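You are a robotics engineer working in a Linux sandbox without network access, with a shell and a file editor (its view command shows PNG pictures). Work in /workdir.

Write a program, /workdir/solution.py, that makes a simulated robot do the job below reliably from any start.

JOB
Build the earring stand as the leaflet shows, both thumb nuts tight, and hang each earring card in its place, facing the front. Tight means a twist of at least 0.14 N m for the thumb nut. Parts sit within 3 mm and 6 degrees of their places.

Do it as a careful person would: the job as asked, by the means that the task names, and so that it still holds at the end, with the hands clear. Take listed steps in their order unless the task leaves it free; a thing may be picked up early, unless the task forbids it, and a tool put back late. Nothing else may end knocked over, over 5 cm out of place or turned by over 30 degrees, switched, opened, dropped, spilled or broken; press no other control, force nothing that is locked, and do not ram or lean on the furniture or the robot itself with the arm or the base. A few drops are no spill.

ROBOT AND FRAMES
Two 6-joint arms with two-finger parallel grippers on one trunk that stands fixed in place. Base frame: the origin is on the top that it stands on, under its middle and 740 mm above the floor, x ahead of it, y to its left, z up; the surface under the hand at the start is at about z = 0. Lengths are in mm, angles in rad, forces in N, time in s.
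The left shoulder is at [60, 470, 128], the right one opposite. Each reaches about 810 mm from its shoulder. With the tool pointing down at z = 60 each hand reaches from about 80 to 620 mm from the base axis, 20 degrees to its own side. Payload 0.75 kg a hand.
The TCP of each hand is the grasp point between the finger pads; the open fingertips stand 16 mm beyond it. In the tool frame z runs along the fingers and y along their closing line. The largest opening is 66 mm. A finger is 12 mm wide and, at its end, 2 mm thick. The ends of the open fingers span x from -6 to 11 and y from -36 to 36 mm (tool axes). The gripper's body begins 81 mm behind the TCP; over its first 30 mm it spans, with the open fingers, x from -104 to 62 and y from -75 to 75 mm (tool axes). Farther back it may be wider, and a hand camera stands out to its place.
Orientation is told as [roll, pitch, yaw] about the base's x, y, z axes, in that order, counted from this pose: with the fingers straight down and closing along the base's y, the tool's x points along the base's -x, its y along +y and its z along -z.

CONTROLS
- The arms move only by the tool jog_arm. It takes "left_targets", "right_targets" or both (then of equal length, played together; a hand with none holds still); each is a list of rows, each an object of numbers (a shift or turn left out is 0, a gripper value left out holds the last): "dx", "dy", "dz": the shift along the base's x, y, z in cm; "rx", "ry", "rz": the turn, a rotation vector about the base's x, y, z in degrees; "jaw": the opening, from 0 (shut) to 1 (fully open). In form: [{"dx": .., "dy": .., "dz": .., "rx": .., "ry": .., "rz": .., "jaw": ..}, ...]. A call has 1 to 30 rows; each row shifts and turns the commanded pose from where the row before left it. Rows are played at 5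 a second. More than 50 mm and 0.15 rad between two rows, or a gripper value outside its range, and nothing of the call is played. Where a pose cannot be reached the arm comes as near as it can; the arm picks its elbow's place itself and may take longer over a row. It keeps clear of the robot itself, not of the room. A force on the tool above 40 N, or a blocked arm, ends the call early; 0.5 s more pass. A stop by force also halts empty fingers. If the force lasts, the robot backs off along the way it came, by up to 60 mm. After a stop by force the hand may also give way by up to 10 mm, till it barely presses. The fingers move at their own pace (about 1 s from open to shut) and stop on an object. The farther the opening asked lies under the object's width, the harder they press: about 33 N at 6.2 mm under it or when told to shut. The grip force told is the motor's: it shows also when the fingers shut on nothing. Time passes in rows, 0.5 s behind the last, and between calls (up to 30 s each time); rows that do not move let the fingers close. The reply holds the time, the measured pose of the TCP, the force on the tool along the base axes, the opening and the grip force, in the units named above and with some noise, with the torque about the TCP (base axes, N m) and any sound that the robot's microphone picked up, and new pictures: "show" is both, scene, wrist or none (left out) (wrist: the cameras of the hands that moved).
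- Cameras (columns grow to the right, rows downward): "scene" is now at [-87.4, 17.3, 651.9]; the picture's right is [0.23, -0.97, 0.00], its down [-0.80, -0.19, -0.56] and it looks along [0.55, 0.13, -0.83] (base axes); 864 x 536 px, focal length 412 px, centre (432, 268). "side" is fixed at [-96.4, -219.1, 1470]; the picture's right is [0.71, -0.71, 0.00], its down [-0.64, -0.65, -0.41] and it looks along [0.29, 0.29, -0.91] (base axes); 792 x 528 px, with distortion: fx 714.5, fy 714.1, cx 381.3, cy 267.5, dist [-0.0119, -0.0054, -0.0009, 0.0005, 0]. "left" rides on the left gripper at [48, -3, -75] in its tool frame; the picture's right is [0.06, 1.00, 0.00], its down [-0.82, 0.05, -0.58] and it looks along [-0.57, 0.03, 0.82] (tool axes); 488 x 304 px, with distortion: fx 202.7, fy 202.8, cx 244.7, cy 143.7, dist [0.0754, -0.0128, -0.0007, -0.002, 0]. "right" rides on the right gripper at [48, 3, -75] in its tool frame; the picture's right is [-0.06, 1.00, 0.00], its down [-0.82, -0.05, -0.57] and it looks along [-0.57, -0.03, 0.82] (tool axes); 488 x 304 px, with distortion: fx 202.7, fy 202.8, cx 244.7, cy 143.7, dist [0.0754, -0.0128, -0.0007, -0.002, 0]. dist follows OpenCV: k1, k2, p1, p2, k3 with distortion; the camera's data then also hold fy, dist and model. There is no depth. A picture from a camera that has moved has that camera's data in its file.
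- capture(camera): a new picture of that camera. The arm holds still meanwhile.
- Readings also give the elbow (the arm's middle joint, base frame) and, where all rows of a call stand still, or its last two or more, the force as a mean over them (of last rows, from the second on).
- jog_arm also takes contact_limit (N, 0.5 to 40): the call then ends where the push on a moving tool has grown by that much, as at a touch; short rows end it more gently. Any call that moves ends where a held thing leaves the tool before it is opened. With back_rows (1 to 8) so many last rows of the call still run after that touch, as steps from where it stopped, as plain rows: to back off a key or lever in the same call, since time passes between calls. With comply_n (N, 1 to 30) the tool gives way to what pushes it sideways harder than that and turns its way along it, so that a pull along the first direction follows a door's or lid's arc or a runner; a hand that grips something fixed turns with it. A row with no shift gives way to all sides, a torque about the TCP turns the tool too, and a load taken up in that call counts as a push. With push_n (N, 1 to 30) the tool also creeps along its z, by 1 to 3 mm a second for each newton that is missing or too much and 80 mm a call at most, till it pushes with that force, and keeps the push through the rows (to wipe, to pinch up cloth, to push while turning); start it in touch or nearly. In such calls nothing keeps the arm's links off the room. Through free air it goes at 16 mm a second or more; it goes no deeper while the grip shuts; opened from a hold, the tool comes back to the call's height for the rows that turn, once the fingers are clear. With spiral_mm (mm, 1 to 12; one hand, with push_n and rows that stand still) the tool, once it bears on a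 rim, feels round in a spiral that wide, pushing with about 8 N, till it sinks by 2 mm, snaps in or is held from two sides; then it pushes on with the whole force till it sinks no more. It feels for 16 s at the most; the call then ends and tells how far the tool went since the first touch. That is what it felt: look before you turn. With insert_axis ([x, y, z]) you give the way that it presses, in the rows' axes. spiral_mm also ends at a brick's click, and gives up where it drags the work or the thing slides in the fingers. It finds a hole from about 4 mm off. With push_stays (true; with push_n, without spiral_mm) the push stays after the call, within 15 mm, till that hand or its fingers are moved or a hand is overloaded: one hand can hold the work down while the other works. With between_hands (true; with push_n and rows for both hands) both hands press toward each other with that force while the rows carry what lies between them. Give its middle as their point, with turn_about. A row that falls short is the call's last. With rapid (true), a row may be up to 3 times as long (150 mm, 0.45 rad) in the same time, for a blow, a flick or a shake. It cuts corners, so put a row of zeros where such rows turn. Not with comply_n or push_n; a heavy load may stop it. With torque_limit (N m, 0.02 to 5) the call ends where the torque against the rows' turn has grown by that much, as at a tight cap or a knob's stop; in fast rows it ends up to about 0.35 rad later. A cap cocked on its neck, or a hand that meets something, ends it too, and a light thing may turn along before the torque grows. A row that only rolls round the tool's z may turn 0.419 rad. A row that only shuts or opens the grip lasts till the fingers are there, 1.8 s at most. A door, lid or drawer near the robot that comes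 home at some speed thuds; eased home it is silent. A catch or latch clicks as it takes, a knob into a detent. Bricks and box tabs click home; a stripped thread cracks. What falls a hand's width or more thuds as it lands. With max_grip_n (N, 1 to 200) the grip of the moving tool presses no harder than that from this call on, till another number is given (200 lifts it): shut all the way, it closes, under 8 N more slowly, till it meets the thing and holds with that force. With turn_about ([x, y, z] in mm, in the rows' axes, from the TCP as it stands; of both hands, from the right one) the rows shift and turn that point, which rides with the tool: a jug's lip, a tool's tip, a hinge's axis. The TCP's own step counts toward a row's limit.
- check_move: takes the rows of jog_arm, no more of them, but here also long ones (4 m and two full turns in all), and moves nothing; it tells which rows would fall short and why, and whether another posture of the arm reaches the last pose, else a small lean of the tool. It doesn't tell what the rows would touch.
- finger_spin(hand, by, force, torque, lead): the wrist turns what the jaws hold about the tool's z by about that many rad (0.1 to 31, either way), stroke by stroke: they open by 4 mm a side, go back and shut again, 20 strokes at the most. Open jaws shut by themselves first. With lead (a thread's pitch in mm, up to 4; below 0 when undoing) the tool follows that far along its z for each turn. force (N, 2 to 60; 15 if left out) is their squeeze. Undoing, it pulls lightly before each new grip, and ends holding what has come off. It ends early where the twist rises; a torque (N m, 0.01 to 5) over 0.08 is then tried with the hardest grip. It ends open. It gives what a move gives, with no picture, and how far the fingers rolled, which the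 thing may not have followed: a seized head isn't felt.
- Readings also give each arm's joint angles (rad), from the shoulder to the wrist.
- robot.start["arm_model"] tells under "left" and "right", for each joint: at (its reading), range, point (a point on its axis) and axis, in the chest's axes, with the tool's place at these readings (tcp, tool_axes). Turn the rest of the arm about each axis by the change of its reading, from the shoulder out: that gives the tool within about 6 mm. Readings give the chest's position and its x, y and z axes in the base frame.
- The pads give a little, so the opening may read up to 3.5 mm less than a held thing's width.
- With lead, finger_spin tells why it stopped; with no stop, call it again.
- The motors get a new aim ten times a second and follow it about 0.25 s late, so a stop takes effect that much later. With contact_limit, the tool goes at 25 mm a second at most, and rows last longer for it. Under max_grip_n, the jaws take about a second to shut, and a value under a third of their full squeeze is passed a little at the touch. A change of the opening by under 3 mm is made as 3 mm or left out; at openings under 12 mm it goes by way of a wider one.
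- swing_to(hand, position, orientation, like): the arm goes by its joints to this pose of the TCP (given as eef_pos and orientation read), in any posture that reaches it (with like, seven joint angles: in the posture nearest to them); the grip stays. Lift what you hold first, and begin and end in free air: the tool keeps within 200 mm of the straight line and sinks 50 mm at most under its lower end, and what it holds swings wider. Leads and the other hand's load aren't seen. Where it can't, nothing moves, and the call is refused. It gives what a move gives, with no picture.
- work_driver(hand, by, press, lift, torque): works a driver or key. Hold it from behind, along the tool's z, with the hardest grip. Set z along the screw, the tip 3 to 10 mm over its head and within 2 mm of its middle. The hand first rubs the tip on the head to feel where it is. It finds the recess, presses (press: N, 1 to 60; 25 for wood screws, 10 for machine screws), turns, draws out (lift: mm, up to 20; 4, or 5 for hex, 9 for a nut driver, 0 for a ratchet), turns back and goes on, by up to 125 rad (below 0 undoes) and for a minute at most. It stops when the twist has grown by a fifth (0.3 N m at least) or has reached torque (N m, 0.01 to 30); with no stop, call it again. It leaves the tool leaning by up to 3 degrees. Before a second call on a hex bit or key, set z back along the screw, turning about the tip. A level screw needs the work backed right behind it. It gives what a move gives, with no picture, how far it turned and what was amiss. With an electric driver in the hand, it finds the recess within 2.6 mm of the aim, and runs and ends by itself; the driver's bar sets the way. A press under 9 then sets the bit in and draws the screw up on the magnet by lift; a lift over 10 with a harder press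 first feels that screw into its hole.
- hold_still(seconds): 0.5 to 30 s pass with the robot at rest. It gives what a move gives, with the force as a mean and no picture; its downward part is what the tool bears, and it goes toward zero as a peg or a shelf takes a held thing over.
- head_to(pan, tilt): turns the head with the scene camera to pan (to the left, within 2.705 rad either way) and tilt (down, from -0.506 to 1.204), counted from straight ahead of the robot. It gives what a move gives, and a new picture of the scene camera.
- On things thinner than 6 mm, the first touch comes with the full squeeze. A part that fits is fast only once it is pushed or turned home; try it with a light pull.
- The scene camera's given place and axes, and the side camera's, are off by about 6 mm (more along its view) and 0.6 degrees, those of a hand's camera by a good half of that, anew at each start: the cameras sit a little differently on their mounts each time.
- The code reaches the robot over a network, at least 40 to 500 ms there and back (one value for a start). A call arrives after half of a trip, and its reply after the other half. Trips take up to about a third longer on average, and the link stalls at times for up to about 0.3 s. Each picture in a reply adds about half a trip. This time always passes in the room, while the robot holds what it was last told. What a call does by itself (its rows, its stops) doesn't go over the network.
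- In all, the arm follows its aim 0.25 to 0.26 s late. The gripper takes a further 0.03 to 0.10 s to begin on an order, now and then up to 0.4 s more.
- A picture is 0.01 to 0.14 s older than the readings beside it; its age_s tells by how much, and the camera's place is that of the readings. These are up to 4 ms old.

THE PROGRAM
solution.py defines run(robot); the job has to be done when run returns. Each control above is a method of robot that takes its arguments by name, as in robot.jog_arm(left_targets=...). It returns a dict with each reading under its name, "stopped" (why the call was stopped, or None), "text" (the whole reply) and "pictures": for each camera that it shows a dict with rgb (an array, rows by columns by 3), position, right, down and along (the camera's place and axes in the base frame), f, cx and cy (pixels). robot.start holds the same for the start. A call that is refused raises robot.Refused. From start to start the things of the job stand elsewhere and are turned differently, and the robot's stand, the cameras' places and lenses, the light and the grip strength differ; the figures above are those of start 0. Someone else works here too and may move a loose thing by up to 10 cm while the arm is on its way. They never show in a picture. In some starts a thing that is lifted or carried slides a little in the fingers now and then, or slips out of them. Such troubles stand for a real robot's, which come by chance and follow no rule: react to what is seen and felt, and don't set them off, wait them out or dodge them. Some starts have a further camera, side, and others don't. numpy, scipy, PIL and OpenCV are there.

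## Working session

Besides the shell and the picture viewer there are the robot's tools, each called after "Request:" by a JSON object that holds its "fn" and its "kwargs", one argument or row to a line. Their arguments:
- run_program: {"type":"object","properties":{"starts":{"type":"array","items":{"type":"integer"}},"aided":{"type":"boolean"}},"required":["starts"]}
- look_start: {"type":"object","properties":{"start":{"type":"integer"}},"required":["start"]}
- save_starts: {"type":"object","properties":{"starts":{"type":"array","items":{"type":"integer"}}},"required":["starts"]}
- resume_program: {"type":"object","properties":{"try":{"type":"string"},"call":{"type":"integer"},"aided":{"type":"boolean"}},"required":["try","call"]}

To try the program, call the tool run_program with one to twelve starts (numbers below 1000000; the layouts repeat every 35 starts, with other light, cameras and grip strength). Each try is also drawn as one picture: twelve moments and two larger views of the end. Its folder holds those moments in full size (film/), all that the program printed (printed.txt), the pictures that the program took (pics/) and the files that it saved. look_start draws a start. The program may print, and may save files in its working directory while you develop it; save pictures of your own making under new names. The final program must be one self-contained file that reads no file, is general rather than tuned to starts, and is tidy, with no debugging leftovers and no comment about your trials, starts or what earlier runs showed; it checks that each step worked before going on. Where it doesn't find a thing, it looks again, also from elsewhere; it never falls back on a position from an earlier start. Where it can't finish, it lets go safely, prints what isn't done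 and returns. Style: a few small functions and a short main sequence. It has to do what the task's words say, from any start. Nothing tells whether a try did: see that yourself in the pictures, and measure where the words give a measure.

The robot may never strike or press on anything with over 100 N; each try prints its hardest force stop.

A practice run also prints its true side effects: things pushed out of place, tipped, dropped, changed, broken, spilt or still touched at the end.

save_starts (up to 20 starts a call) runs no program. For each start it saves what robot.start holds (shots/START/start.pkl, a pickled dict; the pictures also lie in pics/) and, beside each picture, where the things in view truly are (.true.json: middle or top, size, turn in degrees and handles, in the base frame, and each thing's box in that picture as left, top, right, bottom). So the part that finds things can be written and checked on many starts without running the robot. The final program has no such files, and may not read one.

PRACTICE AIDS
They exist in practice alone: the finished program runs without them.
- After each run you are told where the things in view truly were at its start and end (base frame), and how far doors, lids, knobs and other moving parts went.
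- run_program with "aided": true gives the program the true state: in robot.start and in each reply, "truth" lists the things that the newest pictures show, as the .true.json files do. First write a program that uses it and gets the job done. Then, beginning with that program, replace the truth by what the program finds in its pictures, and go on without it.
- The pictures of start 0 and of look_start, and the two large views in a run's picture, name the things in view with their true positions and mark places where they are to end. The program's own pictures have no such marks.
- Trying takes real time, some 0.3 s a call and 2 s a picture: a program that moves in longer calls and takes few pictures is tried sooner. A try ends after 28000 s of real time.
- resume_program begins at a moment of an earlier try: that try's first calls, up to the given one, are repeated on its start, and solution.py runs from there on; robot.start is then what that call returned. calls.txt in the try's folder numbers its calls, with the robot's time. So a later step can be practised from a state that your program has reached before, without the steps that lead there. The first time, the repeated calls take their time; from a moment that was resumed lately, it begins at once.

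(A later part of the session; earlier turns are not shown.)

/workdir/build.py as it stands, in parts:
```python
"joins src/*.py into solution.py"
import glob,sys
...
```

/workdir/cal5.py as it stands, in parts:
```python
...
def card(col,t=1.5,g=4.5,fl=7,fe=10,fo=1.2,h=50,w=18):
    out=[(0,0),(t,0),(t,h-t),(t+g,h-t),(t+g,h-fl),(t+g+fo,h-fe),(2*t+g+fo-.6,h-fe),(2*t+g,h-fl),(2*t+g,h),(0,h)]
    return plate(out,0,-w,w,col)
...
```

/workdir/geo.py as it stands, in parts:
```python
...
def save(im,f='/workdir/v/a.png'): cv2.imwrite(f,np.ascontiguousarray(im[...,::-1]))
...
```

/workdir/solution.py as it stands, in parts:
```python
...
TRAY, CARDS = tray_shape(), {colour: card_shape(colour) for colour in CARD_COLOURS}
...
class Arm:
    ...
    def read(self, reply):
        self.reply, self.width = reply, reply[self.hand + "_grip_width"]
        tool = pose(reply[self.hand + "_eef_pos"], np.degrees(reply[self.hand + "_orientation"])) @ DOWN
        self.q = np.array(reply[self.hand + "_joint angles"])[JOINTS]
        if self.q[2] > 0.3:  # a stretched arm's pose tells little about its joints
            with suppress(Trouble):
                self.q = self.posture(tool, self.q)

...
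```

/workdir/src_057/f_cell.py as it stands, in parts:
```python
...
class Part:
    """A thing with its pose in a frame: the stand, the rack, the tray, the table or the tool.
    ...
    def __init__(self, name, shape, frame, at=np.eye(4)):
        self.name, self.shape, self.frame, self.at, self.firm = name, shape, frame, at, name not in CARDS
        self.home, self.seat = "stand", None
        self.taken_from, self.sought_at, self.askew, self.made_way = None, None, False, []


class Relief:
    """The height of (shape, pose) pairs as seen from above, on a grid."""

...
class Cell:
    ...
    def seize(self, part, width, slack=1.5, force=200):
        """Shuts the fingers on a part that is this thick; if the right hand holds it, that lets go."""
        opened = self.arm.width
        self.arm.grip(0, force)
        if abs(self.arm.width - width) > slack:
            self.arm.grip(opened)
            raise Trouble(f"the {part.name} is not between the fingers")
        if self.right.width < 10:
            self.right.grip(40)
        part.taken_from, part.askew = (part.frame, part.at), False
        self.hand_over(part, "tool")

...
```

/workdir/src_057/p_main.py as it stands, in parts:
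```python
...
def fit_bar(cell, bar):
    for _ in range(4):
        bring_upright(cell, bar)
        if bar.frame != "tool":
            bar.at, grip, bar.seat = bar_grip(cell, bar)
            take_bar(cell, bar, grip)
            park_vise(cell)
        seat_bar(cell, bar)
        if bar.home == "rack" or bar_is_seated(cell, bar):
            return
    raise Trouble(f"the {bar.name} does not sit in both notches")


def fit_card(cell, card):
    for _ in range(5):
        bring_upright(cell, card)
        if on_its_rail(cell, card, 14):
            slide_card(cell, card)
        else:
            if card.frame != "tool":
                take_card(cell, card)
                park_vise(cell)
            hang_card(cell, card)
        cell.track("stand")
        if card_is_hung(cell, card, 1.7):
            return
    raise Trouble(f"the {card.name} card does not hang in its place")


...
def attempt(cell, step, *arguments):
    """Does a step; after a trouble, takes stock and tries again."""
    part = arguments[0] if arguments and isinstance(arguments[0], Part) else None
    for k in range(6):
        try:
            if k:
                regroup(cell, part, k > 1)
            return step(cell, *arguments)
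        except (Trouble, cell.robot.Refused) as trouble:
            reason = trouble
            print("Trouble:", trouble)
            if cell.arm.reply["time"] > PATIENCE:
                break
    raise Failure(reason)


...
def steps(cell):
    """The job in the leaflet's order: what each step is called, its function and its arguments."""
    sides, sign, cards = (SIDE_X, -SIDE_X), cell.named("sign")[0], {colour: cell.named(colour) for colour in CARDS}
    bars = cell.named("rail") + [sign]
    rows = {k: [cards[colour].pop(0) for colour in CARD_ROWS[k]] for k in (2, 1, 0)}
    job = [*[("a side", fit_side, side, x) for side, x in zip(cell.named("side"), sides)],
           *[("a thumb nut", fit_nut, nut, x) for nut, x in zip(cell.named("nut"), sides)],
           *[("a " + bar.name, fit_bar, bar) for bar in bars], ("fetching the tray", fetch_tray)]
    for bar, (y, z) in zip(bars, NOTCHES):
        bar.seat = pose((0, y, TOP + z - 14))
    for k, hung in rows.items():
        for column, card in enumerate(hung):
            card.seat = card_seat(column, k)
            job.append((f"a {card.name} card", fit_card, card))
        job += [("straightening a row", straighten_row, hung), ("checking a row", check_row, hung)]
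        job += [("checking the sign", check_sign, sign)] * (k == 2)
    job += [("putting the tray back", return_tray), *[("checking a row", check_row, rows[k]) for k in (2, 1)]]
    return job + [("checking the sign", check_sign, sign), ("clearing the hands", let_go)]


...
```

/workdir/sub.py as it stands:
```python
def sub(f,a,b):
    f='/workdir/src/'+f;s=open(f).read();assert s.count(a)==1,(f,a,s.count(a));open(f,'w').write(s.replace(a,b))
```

View /workdir/runs/058_start126/film.png

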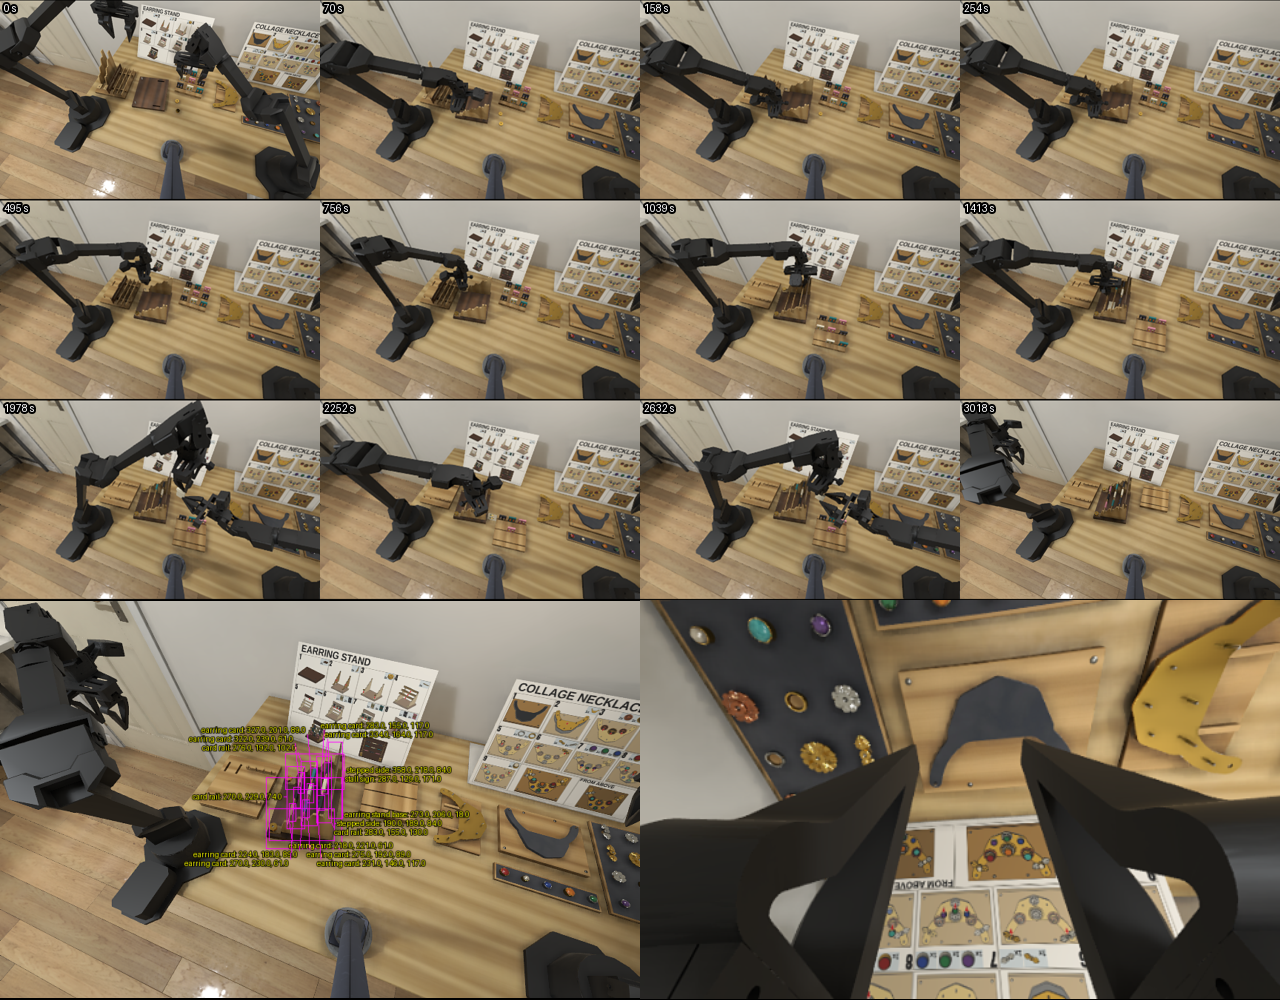

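```bash
cd /workdir; cat src/g_survey.py src/h_sides.py; grep -n "#" solution.py | grep -v "^[0-9]*:# ---" | cut -c1-170
```

```text
# ---------------------------------------------------------------- finding things

TRAY_ROWS = [("black", "cream", "teal"), ("cream", "pink", "black"), ("black", "teal", "pink")]
RACK_SLOTS = [pose((x, -8, 22), (0, 0, 90)) for x in (36, 62, 88, 114)]  # the last is nearest to the stand
ASIDE, PARKED = (200, 640, 270), (330, -450, 240)  # where the left and the right hand are out of the way
MIDAIR = (300, 300, 300)  # where the left hand waits while the right one moves


def tray_slot(column, row):
    return pose((56 * (column - 1), 56 * (row - 1), 6), (-4, 0, 0)) @ pose((0, 3.15, 48.4))


def list_parts(cell):
    cell.add("base", BASE, "stand")
    cell.add("rack", RACK, "rack")
    cell.add("tray", TRAY, "tray")
    for x in (0, -40):
        cell.add("side", SIDE, "rack", pose((x, -2, 16)))
    for slot in RACK_SLOTS[:0:-1]:
        cell.add("rail", RAIL, "rack", slot)
    cell.add("sign", SIGN, "rack", RACK_SLOTS[0])
    for row, colours in enumerate(TRAY_ROWS):
        for column, colour in enumerate(colours):
            cell.add(colour, CARDS[colour], "tray", tray_slot(column, row))


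def clear_view(arm, position):
    """Takes a hand up and out of the head camera's way."""
    arm.follow(arm.paced([arm.q - (0, 0.15, 0, 0, -0.15, 0), arm.posture(pose(position) @ DOWN)], 38), jaw=66)


def head_view(cell, pan):
    reply = cell.robot.head_to(pan=pan, tilt=0.98)
    cell.arm.read(reply)
    return View(reply["pictures"]["scene"])


def shape_of(cell, frame):
    return sum((part.shape.at(part.at) for part in cell.parts if part.frame == frame), Shape())


def seen_from(cell, view, but=None):
    return [(part.shape, inv(view.pose) @ cell.where(part)) for part in cell.parts
            if part.frame != but and part.frame in ("table", *cell.world.origins)]


def looking_at(point, distance, azimuth, elevation, aside=15):
    """The tool's pose from which the hand camera sees a point, so many degrees aside from the fingers' direction."""
    ray = pose(rpy=(0, elevation, azimuth))[:3, 0]
    tool = pose(rpy=(0, elevation + aside - 90, azimuth)) @ DOWN
    return pose(point - ray * distance - tool[:3, :3] @ CAMERA[:3, 3]) @ tool


def spot(cell, frame, centre):
    """Finds the stand, the rack or the tray with the head camera, turning the head and seeking wider if need be."""
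    for pan, reach in ((0.35, 190), (0.1, 260), (0.6, 260)):
        view = head_view(cell, pan)
        m = find(view, shape_of(cell, frame), pose(centre), reach, range(0, 360, 20), seen_from(cell, view, frame))
        if m is not None:
            return cell.world.put(frame, m, 8, 1.5)
    raise Trouble(f"the {frame} is not to be seen")


def overlook(cell):
    """Looks over the stand from three sides, which also shows the errors of the arm's readings."""
    empty = not cell.held()
    for azimuth, jaw in ((0, 66), (50, 35), (-70, 66)):
        view = looking_at(cell.world.where("stand")[:3, 3], 250, azimuth, 72)
        cell.travel(*cell.cleared([view], 66), jaw=jaw if empty else None)
        cell.look(*["tool"] * empty, *World.FLAT)


def look_round(cell):
    """Takes the hand out of the way and looks whether the stand, the rack or the tray has been moved."""
    cell.travel(pose((260, 480, 320) if cell.held() else ASIDE) @ DOWN)
    view = head_view(cell, 0.35)
    for frame in World.FLAT:
        known = cell.world.where(frame)
        m = find(view, shape_of(cell, frame), known, 130, range(-40, 41, 20), seen_from(cell, view, frame))
        if m is not None and norm(to_vec(inv(known) @ m) / (22, 22, 99, 1, 1, 0.1)) > 1:
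            cell.world.put(frame, m, 8, 1.5)
            cell.travel(*cell.cleared([looking_at(m[:3, 3], 250, np.degrees(cell.arm.bearing(m[:3, 3])), 65)]))
            cell.look(frame)
    overlook(cell)


def survey(cell):
    list_parts(cell)
    clear_view(cell.right, PARKED)
    clear_view(cell.arm, ASIDE)
    for frame, centre in (("stand", (320, 200, 0)), ("rack", (350, 470, 0)), ("tray", (400, 0, 0))):
        spot(cell, frame, centre)
    view = head_view(cell, 0.35)
    others = seen_from(cell, view)
    maps = edge_maps(view, others)
    for m in candidates(view, maps, NUT_FAR, pose((270, 60, 0)), 180, [0])[:2]:
        cell.add("nut", NUT, "table", m)
    m = candidates(view, maps, LEAFLET, pose((500, 200, 0), (0, 0, -90)), 130, [0])[0]
    fit = Fit(view, LEAFLET, inv(view.pose) @ m, spread((10, 15, 2), (5, 0.3, 3)), others)
    cell.add("leaflet", LEAFLET, "table", view.pose @ fit.pose)
    cell.world.put("vise", VISE, 0, 0)
    cell.add("vise", WRIST, "vise")
    note_vise(cell)
    overlook(cell)
# ---------------------------------------------------------------- the sides

SIDE_GRIP = hand_at((0, -37, 42), 90, -4)


def take_side(cell, side):
    cell.travel(raised(cell.where(side) @ SIDE_GRIP, 32), jaw=32)
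    cell.track(side.frame)
    if not cell.locate(side, spread(1, 1), 0.35):
        raise Trouble("a side is not where it was")
    cell.settle(cell.where(side) @ SIDE_GRIP, 2.5)
    cell.seize(side, 5.2)
    cell.go(raised(cell.world.where(), 25))


def seat_side(cell, side, x):
    def at(dx, dy, height, turn=0):
        target = pose((x + dx, STUD_Y + dy, TOP + height), (0, 0, turn)) @ pose((0, -STUD_Y, 0))
        return cell.carrying(side, cell.world.where("stand") @ target)

    def height():
        return place(cell.within(side, "stand"), (0, STUD_Y, 0))[2] - TOP

    cell.travel(at(-np.sign(x) * 18, -12, 28))
    for _ in range(8):
        cell.track("stand")
        cell.locate_held(side)
        cell.settle(at(0, 0, 22), 1.2)
        cell.go(at(0, 0, 12), speed=5, pressing=True)
        if height() < 15:
            cell.go(at(0, 0, 5), speed=5, pressing=True)
            if height() > 7:
                cell.go(*[at(0, 0, 5, turn) for turn in (1.5, -1.5, 0)], speed=2, pressing=True)
        if height() < 7:
            cell.go(at(0, 0, -2), speed=5, pressing=True)
            if height() < 2.5:
                break
        cell.go(at(0, 0, 26), at(-np.sign(x) * 18, -12, 28))
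    else:
        raise Trouble("a side does not go onto its stud")
    cell.go(at(0, 0, 0), pressing=True)
    cell.release(side, 24, "stand", pose((x, 0, TOP)))
    cell.go(raised(cell.world.where(), 30))


138:# Stand frame: x to the right and y to the back as seen from the front, z up from the table.
144:CARD_COLOURS = {"black": ((58, 56, 52), (60, 75, 150), (125, 120, 110)),  # the card, its stones and its leaves
149:NOTCHES = [(-24, 62), (14, 90), (52, 118), (78, 146)]  # (y, height) on a side: three rails, the sign
499:TIP = pose((-4, 0, -15.3))  # from between the fingertips to the TCP
501:BANDS = np.radians([0.2, 0.5, 0.4, 0.1, 0.12, 0.25])  # how far each joint stops short of its aim
558:        if self.q[2] > 0.3:  # a stretched arm's pose tells little about its joints
696:    FLAT = ("stand", "rack", "tray")  # these lie on the table; the right hand and a stray part may be turned any way
1025:RACK_SLOTS = [pose((x, -8, 22), (0, 0, 90)) for x in (36, 62, 88, 114)]  # the last is nearest to the stand
1026:ASIDE, PARKED = (200, 640, 270), (330, -450, 240)  # where the left and the right hand are out of the way
1027:MIDAIR = (300, 300, 300)  # where the left hand waits while the right one moves
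1175:TIGHT, WRIST_FRICTION = 0.14, 0.045  # N m
1492:CARD_ROWS = [("pink", "black", "pink"), ("teal", "cream", "teal"), ("black", "cream", "black")]  # lowest rail first
1660:TINTS = np.array([[1, 1, 1], [-1, 1, 0], [0, -1, 1]]).T / (1.2, 0.07, 0.07)  # log colour to brightness and two tints
1889:# The left hand picks it up as it lies. The right hand, held level like a vise, takes it over and rolls it upright.
1894:CLAMPS = {  # where the vise can take it
2011:# The hand can reach under the bars along its fingers. Where it lacks room all the same, it pushes the part into the
2012:# open, or it takes cards and bars off the stand for a while.
2017:HOLDS = {  # where a part can be picked up: a point, the axis along which the fingers shut, and the width there
2230:PATIENCE = 3600  # seconds after which a step that fails is not tried again
```

```bash
cd /workdir; awk '$2>1380 && $2<2760 {printf "%s:%d%s ", $1,$2,substr($4,1,1)} END{print ""}' runs/058_start126/calls.txt | fold -w 200; ls runs/058_start126/pics | wc -l; ls runs/058_start126; cat runs/058_start126/printed.txt
```

```text
610:1399j 611:1400c 612:1402j 613:1403c 614:1405j 615:1406j 616:1408j 617:1409j 618:1413j 619:1414j 620:1418j 621:1418c 622:1420j 623:1421c 624:1422j 625:1423j 626:1427j 627:1434j 628:1435j 629:1436j 
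630:1438j 631:1445j 632:1446j 633:1447c 634:1451j 635:1452c 636:1457j 637:1457c 638:1463j 639:1463c 640:1469j 641:1469c 642:1473j 643:1473c 644:1509j 645:1513j 646:1513c 647:1519j 648:1519c 649:1523j 
650:1524c 651:1529j 652:1530c 653:1536j 654:1536c 655:1562j 656:1565j 657:1565c 658:1567j 659:1567c 660:1569j 661:1576j 662:1578j 663:1584j 664:1584c 665:1589j 666:1589c 667:1594j 668:1595c 669:1600j 
670:1601c 671:1605j 672:1606c 673:1610j 674:1610c 675:1643j 676:1647j 677:1648c 678:1652j 679:1653c 680:1658j 681:1658c 682:1664j 683:1664c 684:1669j 685:1669c 686:1687j 687:1688c 688:1689j 689:1690c 
690:1692j 691:1694j 692:1696j 693:1699j 694:1701j 695:1707j 696:1709j 697:1711j 698:1713j 699:1715j 700:1721j 701:1721c 702:1724j 703:1724c 704:1726j 705:1728j 706:1729j 707:1731j 708:1734j 709:1734c 
710:1736j 711:1737c 712:1738j 713:1742j 714:1748j 715:1750j 716:1751j 717:1753j 718:1758j 719:1759c 720:1765j 721:1765c 722:1770j 723:1770c 724:1774j 725:1775c 726:1780j 727:1780c 728:1784j 729:1784c 
730:1818j 731:1820j 732:1820c 733:1825j 734:1825c 735:1830j 736:1831c 737:1836j 738:1836c 739:1841j 740:1841c 741:1859j 742:1861j 743:1865s 744:1866j 745:1869j 746:1870c 747:1873c 748:1879j 749:1879c 
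750:1886j 751:1886c 752:1889j 753:1891j 754:1893j 755:1897s 756:1901j 757:1902c 758:1903j 759:1903c 760:1905j 761:1907j 762:1909j 763:1911j 764:1913j 765:1916j 766:1916c 767:1921j 768:1921c 769:1923j 
770:1926s 771:1927j 772:1929j 773:1931j 774:1932j 775:1934j 776:1935j 777:1937j 778:1939j 779:1943j 780:1948j 781:1955j 782:1957j 783:1958c 784:1962j 785:1962c 786:1967j 787:1968c 788:1972j 789:1973c 
790:1978j 791:1978c 792:1988j 793:1988c 794:1990j 795:1991j 796:1992j 797:1994j 798:1995j 799:1996j 800:1998j 801:1999j 802:2003j 803:2004j 804:2006j 805:2008j 806:2011s 807:2015j 808:2017j 809:2018j 
810:2018c 811:2021j 812:2025j 813:2026h 814:2034j 815:2035c 816:2038j 817:2039c 818:2045j 819:2045c 820:2051j 821:2052c 822:2056j 823:2057c 824:2062j 825:2062c 826:2067j 827:2067c 828:2073j 829:2073c 
830:2077j 831:2077c 832:2114j 833:2117j 834:2118c 835:2123j 836:2124c 837:2130j 838:2131c 839:2137j 840:2137c 841:2141j 842:2141c 843:2165j 844:2171j 845:2171c 846:2176j 847:2176c 848:2181j 849:2181c 
850:2186j 851:2187c 852:2192j 853:2192c 854:2197j 855:2197c 856:2234j 857:2238j 858:2238c 859:2244j 860:2244c 861:2251j 862:2251c 863:2258j 864:2258c 865:2262j 866:2262c 867:2290j 868:2291j 869:2294s 
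870:2296j 871:2299j 872:2299c 873:2303c 874:2309j 875:2309c 876:2315j 877:2316c 878:2319j 879:2321j 880:2323j 881:2326s 882:2331j 883:2332c 884:2334j 885:2334c 886:2336j 887:2339j 888:2341j 889:2345j 
890:2347j 891:2347c 892:2354j 893:2354c 894:2357j 895:2360s 896:2361j 897:2364j 898:2365j 899:2367j 900:2368j 901:2369j 902:2371j 903:2372j 904:2374j 905:2376j 906:2383j 907:2386j 908:2391j 909:2398j 
910:2400j 911:2401c 912:2405j 913:2406c 914:2411j 915:2411c 916:2415j 917:2416c 918:2421j 919:2421c 920:2431j 921:2431c 922:2433j 923:2434j 924:2436j 925:2437j 926:2439j 927:2441j 928:2442j 929:2446j 
930:2447c 931:2452j 932:2452c 933:2457j 934:2457c 935:2461j 936:2462c 937:2467j 938:2467c 939:2476j 940:2477c 941:2479j 942:2480j 943:2482j 944:2483j 945:2484j 946:2486j 947:2487j 948:2489j 949:2490j 
950:2495j 951:2495c 952:2500j 953:2500c 954:2505j 955:2505c 956:2510j 957:2510c 958:2515j 959:2515c 960:2525j 961:2525c 962:2527j 963:2527c 964:2529j 965:2530j 966:2532j 967:2534j 968:2536j 969:2537j 
970:2539j 971:2541j 972:2543j 973:2547s 974:2549j 975:2549c 976:2557j 977:2557c 978:2559j 979:2562s 980:2565j 981:2568j 982:2569j 983:2571j 984:2572j 985:2574j 986:2576j 987:2581j 988:2587j 989:2589j 
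990:2596j 991:2599j 992:2599c 993:2604j 994:2604c 995:2609j 996:2609c 997:2615j 998:2615c 999:2620j 1000:2620c 1001:2624j 1002:2625c 1003:2627j 1004:2629j 1005:2630j 1006:2632j 1007:2635j 1008:2636j 1
009:2638j 1010:2640j 1011:2644s 1012:2651j 1013:2654j 1014:2654c 1015:2656j 1016:2658j 1017:2660j 1018:2663j 1019:2665j 1020:2665c 1021:2672j 1022:2672c 1023:2674j 1024:2675j 1025:2677j 1026:2678j 102
7:2680j 1028:2681j 1029:2682j 1030:2683j 1031:2685j 1032:2686j 1033:2689j 1034:2691j 1035:2696j 1036:2697c 1037:2699j 1038:2701j 1039:2703j 1040:2705j 1041:2705c 1042:2714j 1043:2715j 1044:2716c 1045:
2718j 1046:2720j 1047:2723j 1048:2724j 1049:2725c 1050:2727j 1051:2729j 1052:2731j 1053:2733j 1054:2733c 1055:2736j 1056:2738j 1057:2740j 1058:2745j 1059:2746c 1060:2754j 1061:2754c 1062:2757j 1063:27
58j 1064:2759j 
506
calls.txt
film
film.png
pics
printed.txt
solution.py
Trouble: a move was cut short: stopped in row 17 (left hand): the held thing left the tool; the commanded pose is now the measured one
Trouble: a move was cut short: stopped in row 11 (left hand): the held thing left the tool; the commanded pose is now the measured one
Trouble: the cream is not between the fingers
Trouble: the cream is not between the fingers
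```

```bash
cd /workdir; cat > sheet.py <<'X'
import sys,glob
from PIL import Image,ImageDraw
d=sys.argv[1];ns=[int(a) for a in sys.argv[2:]]
calls=[l.split() for l in open(f'runs/{d}/calls.txt')]
pics=sorted(glob.glob(f'runs/{d}/pics/*_left.png'),key=lambda p:int(p.split('/')[-1].split('_')[0]))
caps=[int(c[0]) for c in calls if c[3]=='capture']
pics=pics[-len(caps):]
W=Image.new('RGB',(488*4,304*((len(ns)+3)//4)))
for k,n in enumerate(ns):
    i=Image.open(pics[caps.index(n)]).convert('RGB');ImageDraw.Draw(i).text((4,4),str(n),fill='yellow');W.paste(i,(488*(k%4),304*(k//4)))
W.save('v/sheet.png');print(len(pics),len(caps))
X
python3 sheet.py 058_start126 793 810 891 893 911 915 921 930 940 951 961 1002
```

```text
243 243
```

View /workdir/v/sheet.png

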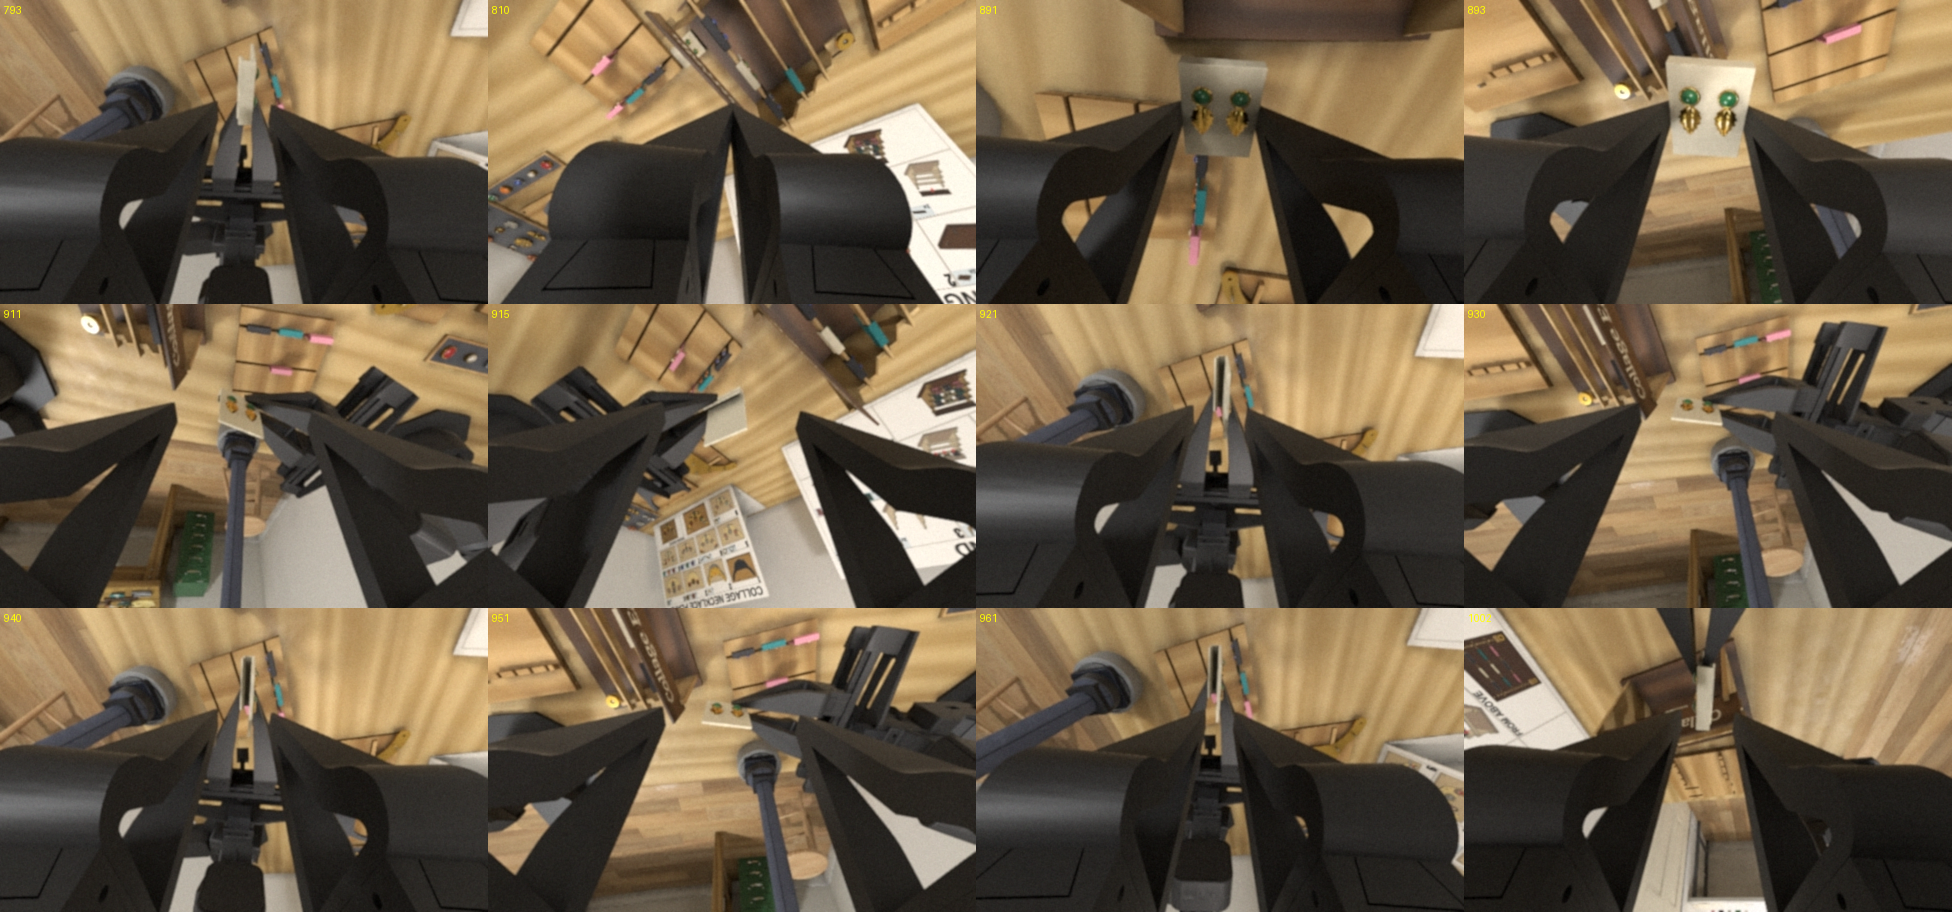

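```bash
cd /workdir; cat > /tmp/e.py <<'X'
from sub import sub
import re,glob
sub('p_main.py','PATIENCE = 3600','PATIENCE = 5400')
sub('p_main.py','''    for k in range(6):
        try:''','''    for k in range(8):
        try:''')
sub('f_cell.py','''None, None, False, []
''','''None, None, False, []

    def __str__(self):
        return self.name + " card" * (self.name in CARDS)
''')
for f in glob.glob('src/*.py'):
    s=open(f).read();t=s.replace('{card.name} card','{card}').replace('{part.name}','{part}').replace('{bar.name}','{bar}')
    t=t.replace('("a " + bar.name, fit_bar, bar)','(f"a {bar}", fit_bar, bar)')
    if t!=s: open(f,'w').write(t)
X
python3 /tmp/e.py && python3 build.py && python3 names.py; diff solution_057.py solution.py | grep '^>' | cut -c1-130; python3 -c "
import solution as s
print(f'the {s.Part(\"cream\",None,\"tray\")} / {s.Part(\"rail\",None,\"rack\")}')"; cp solution.py solution_059.py; rm -rf src_059; cp -r src src_059
```

```text
undefined set()
unused ['__add__', '__str__']
2406 lines; long: 0
>     def __str__(self):
>         return self.name + " card" * (self.name in CARDS)
> 
>             raise Trouble(f"the {part} is not between the fingers")
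>         raise Trouble(f"the {bar} is not where it was")
>         raise Trouble(f"the {bar} does not go into its notches")
>         raise Trouble(f"the {bar} is not on the stand")
>             raise Trouble(f"the {card} is not where it was")
>         raise Trouble(f"the {card} does not go onto its rail")
>         raise Trouble(f"the {part} is not to be found")
>         raise Trouble(f"the right hand does not get hold of the {part}")
>         raise Trouble(f"the {part} is not in the right hand")
>         raise Trouble(f"the {part} lies where it cannot be gripped")
>         raise Trouble(f"the {part} is not where it was")
>     raise Trouble(f"the {part} does not come upright")
> PATIENCE = 5400  # seconds after which a step that fails is not tried again
>     raise Trouble(f"the {bar} does not sit in both notches")
>     raise Trouble(f"the {card} does not hang in its place")
>     for k in range(8):
>            *[(f"a {bar}", fit_bar, bar) for bar in bars], ("fetching the tray", fetch_tray)]
>             job.append((f"a {card}", fit_card, card))
the cream card / rail
```

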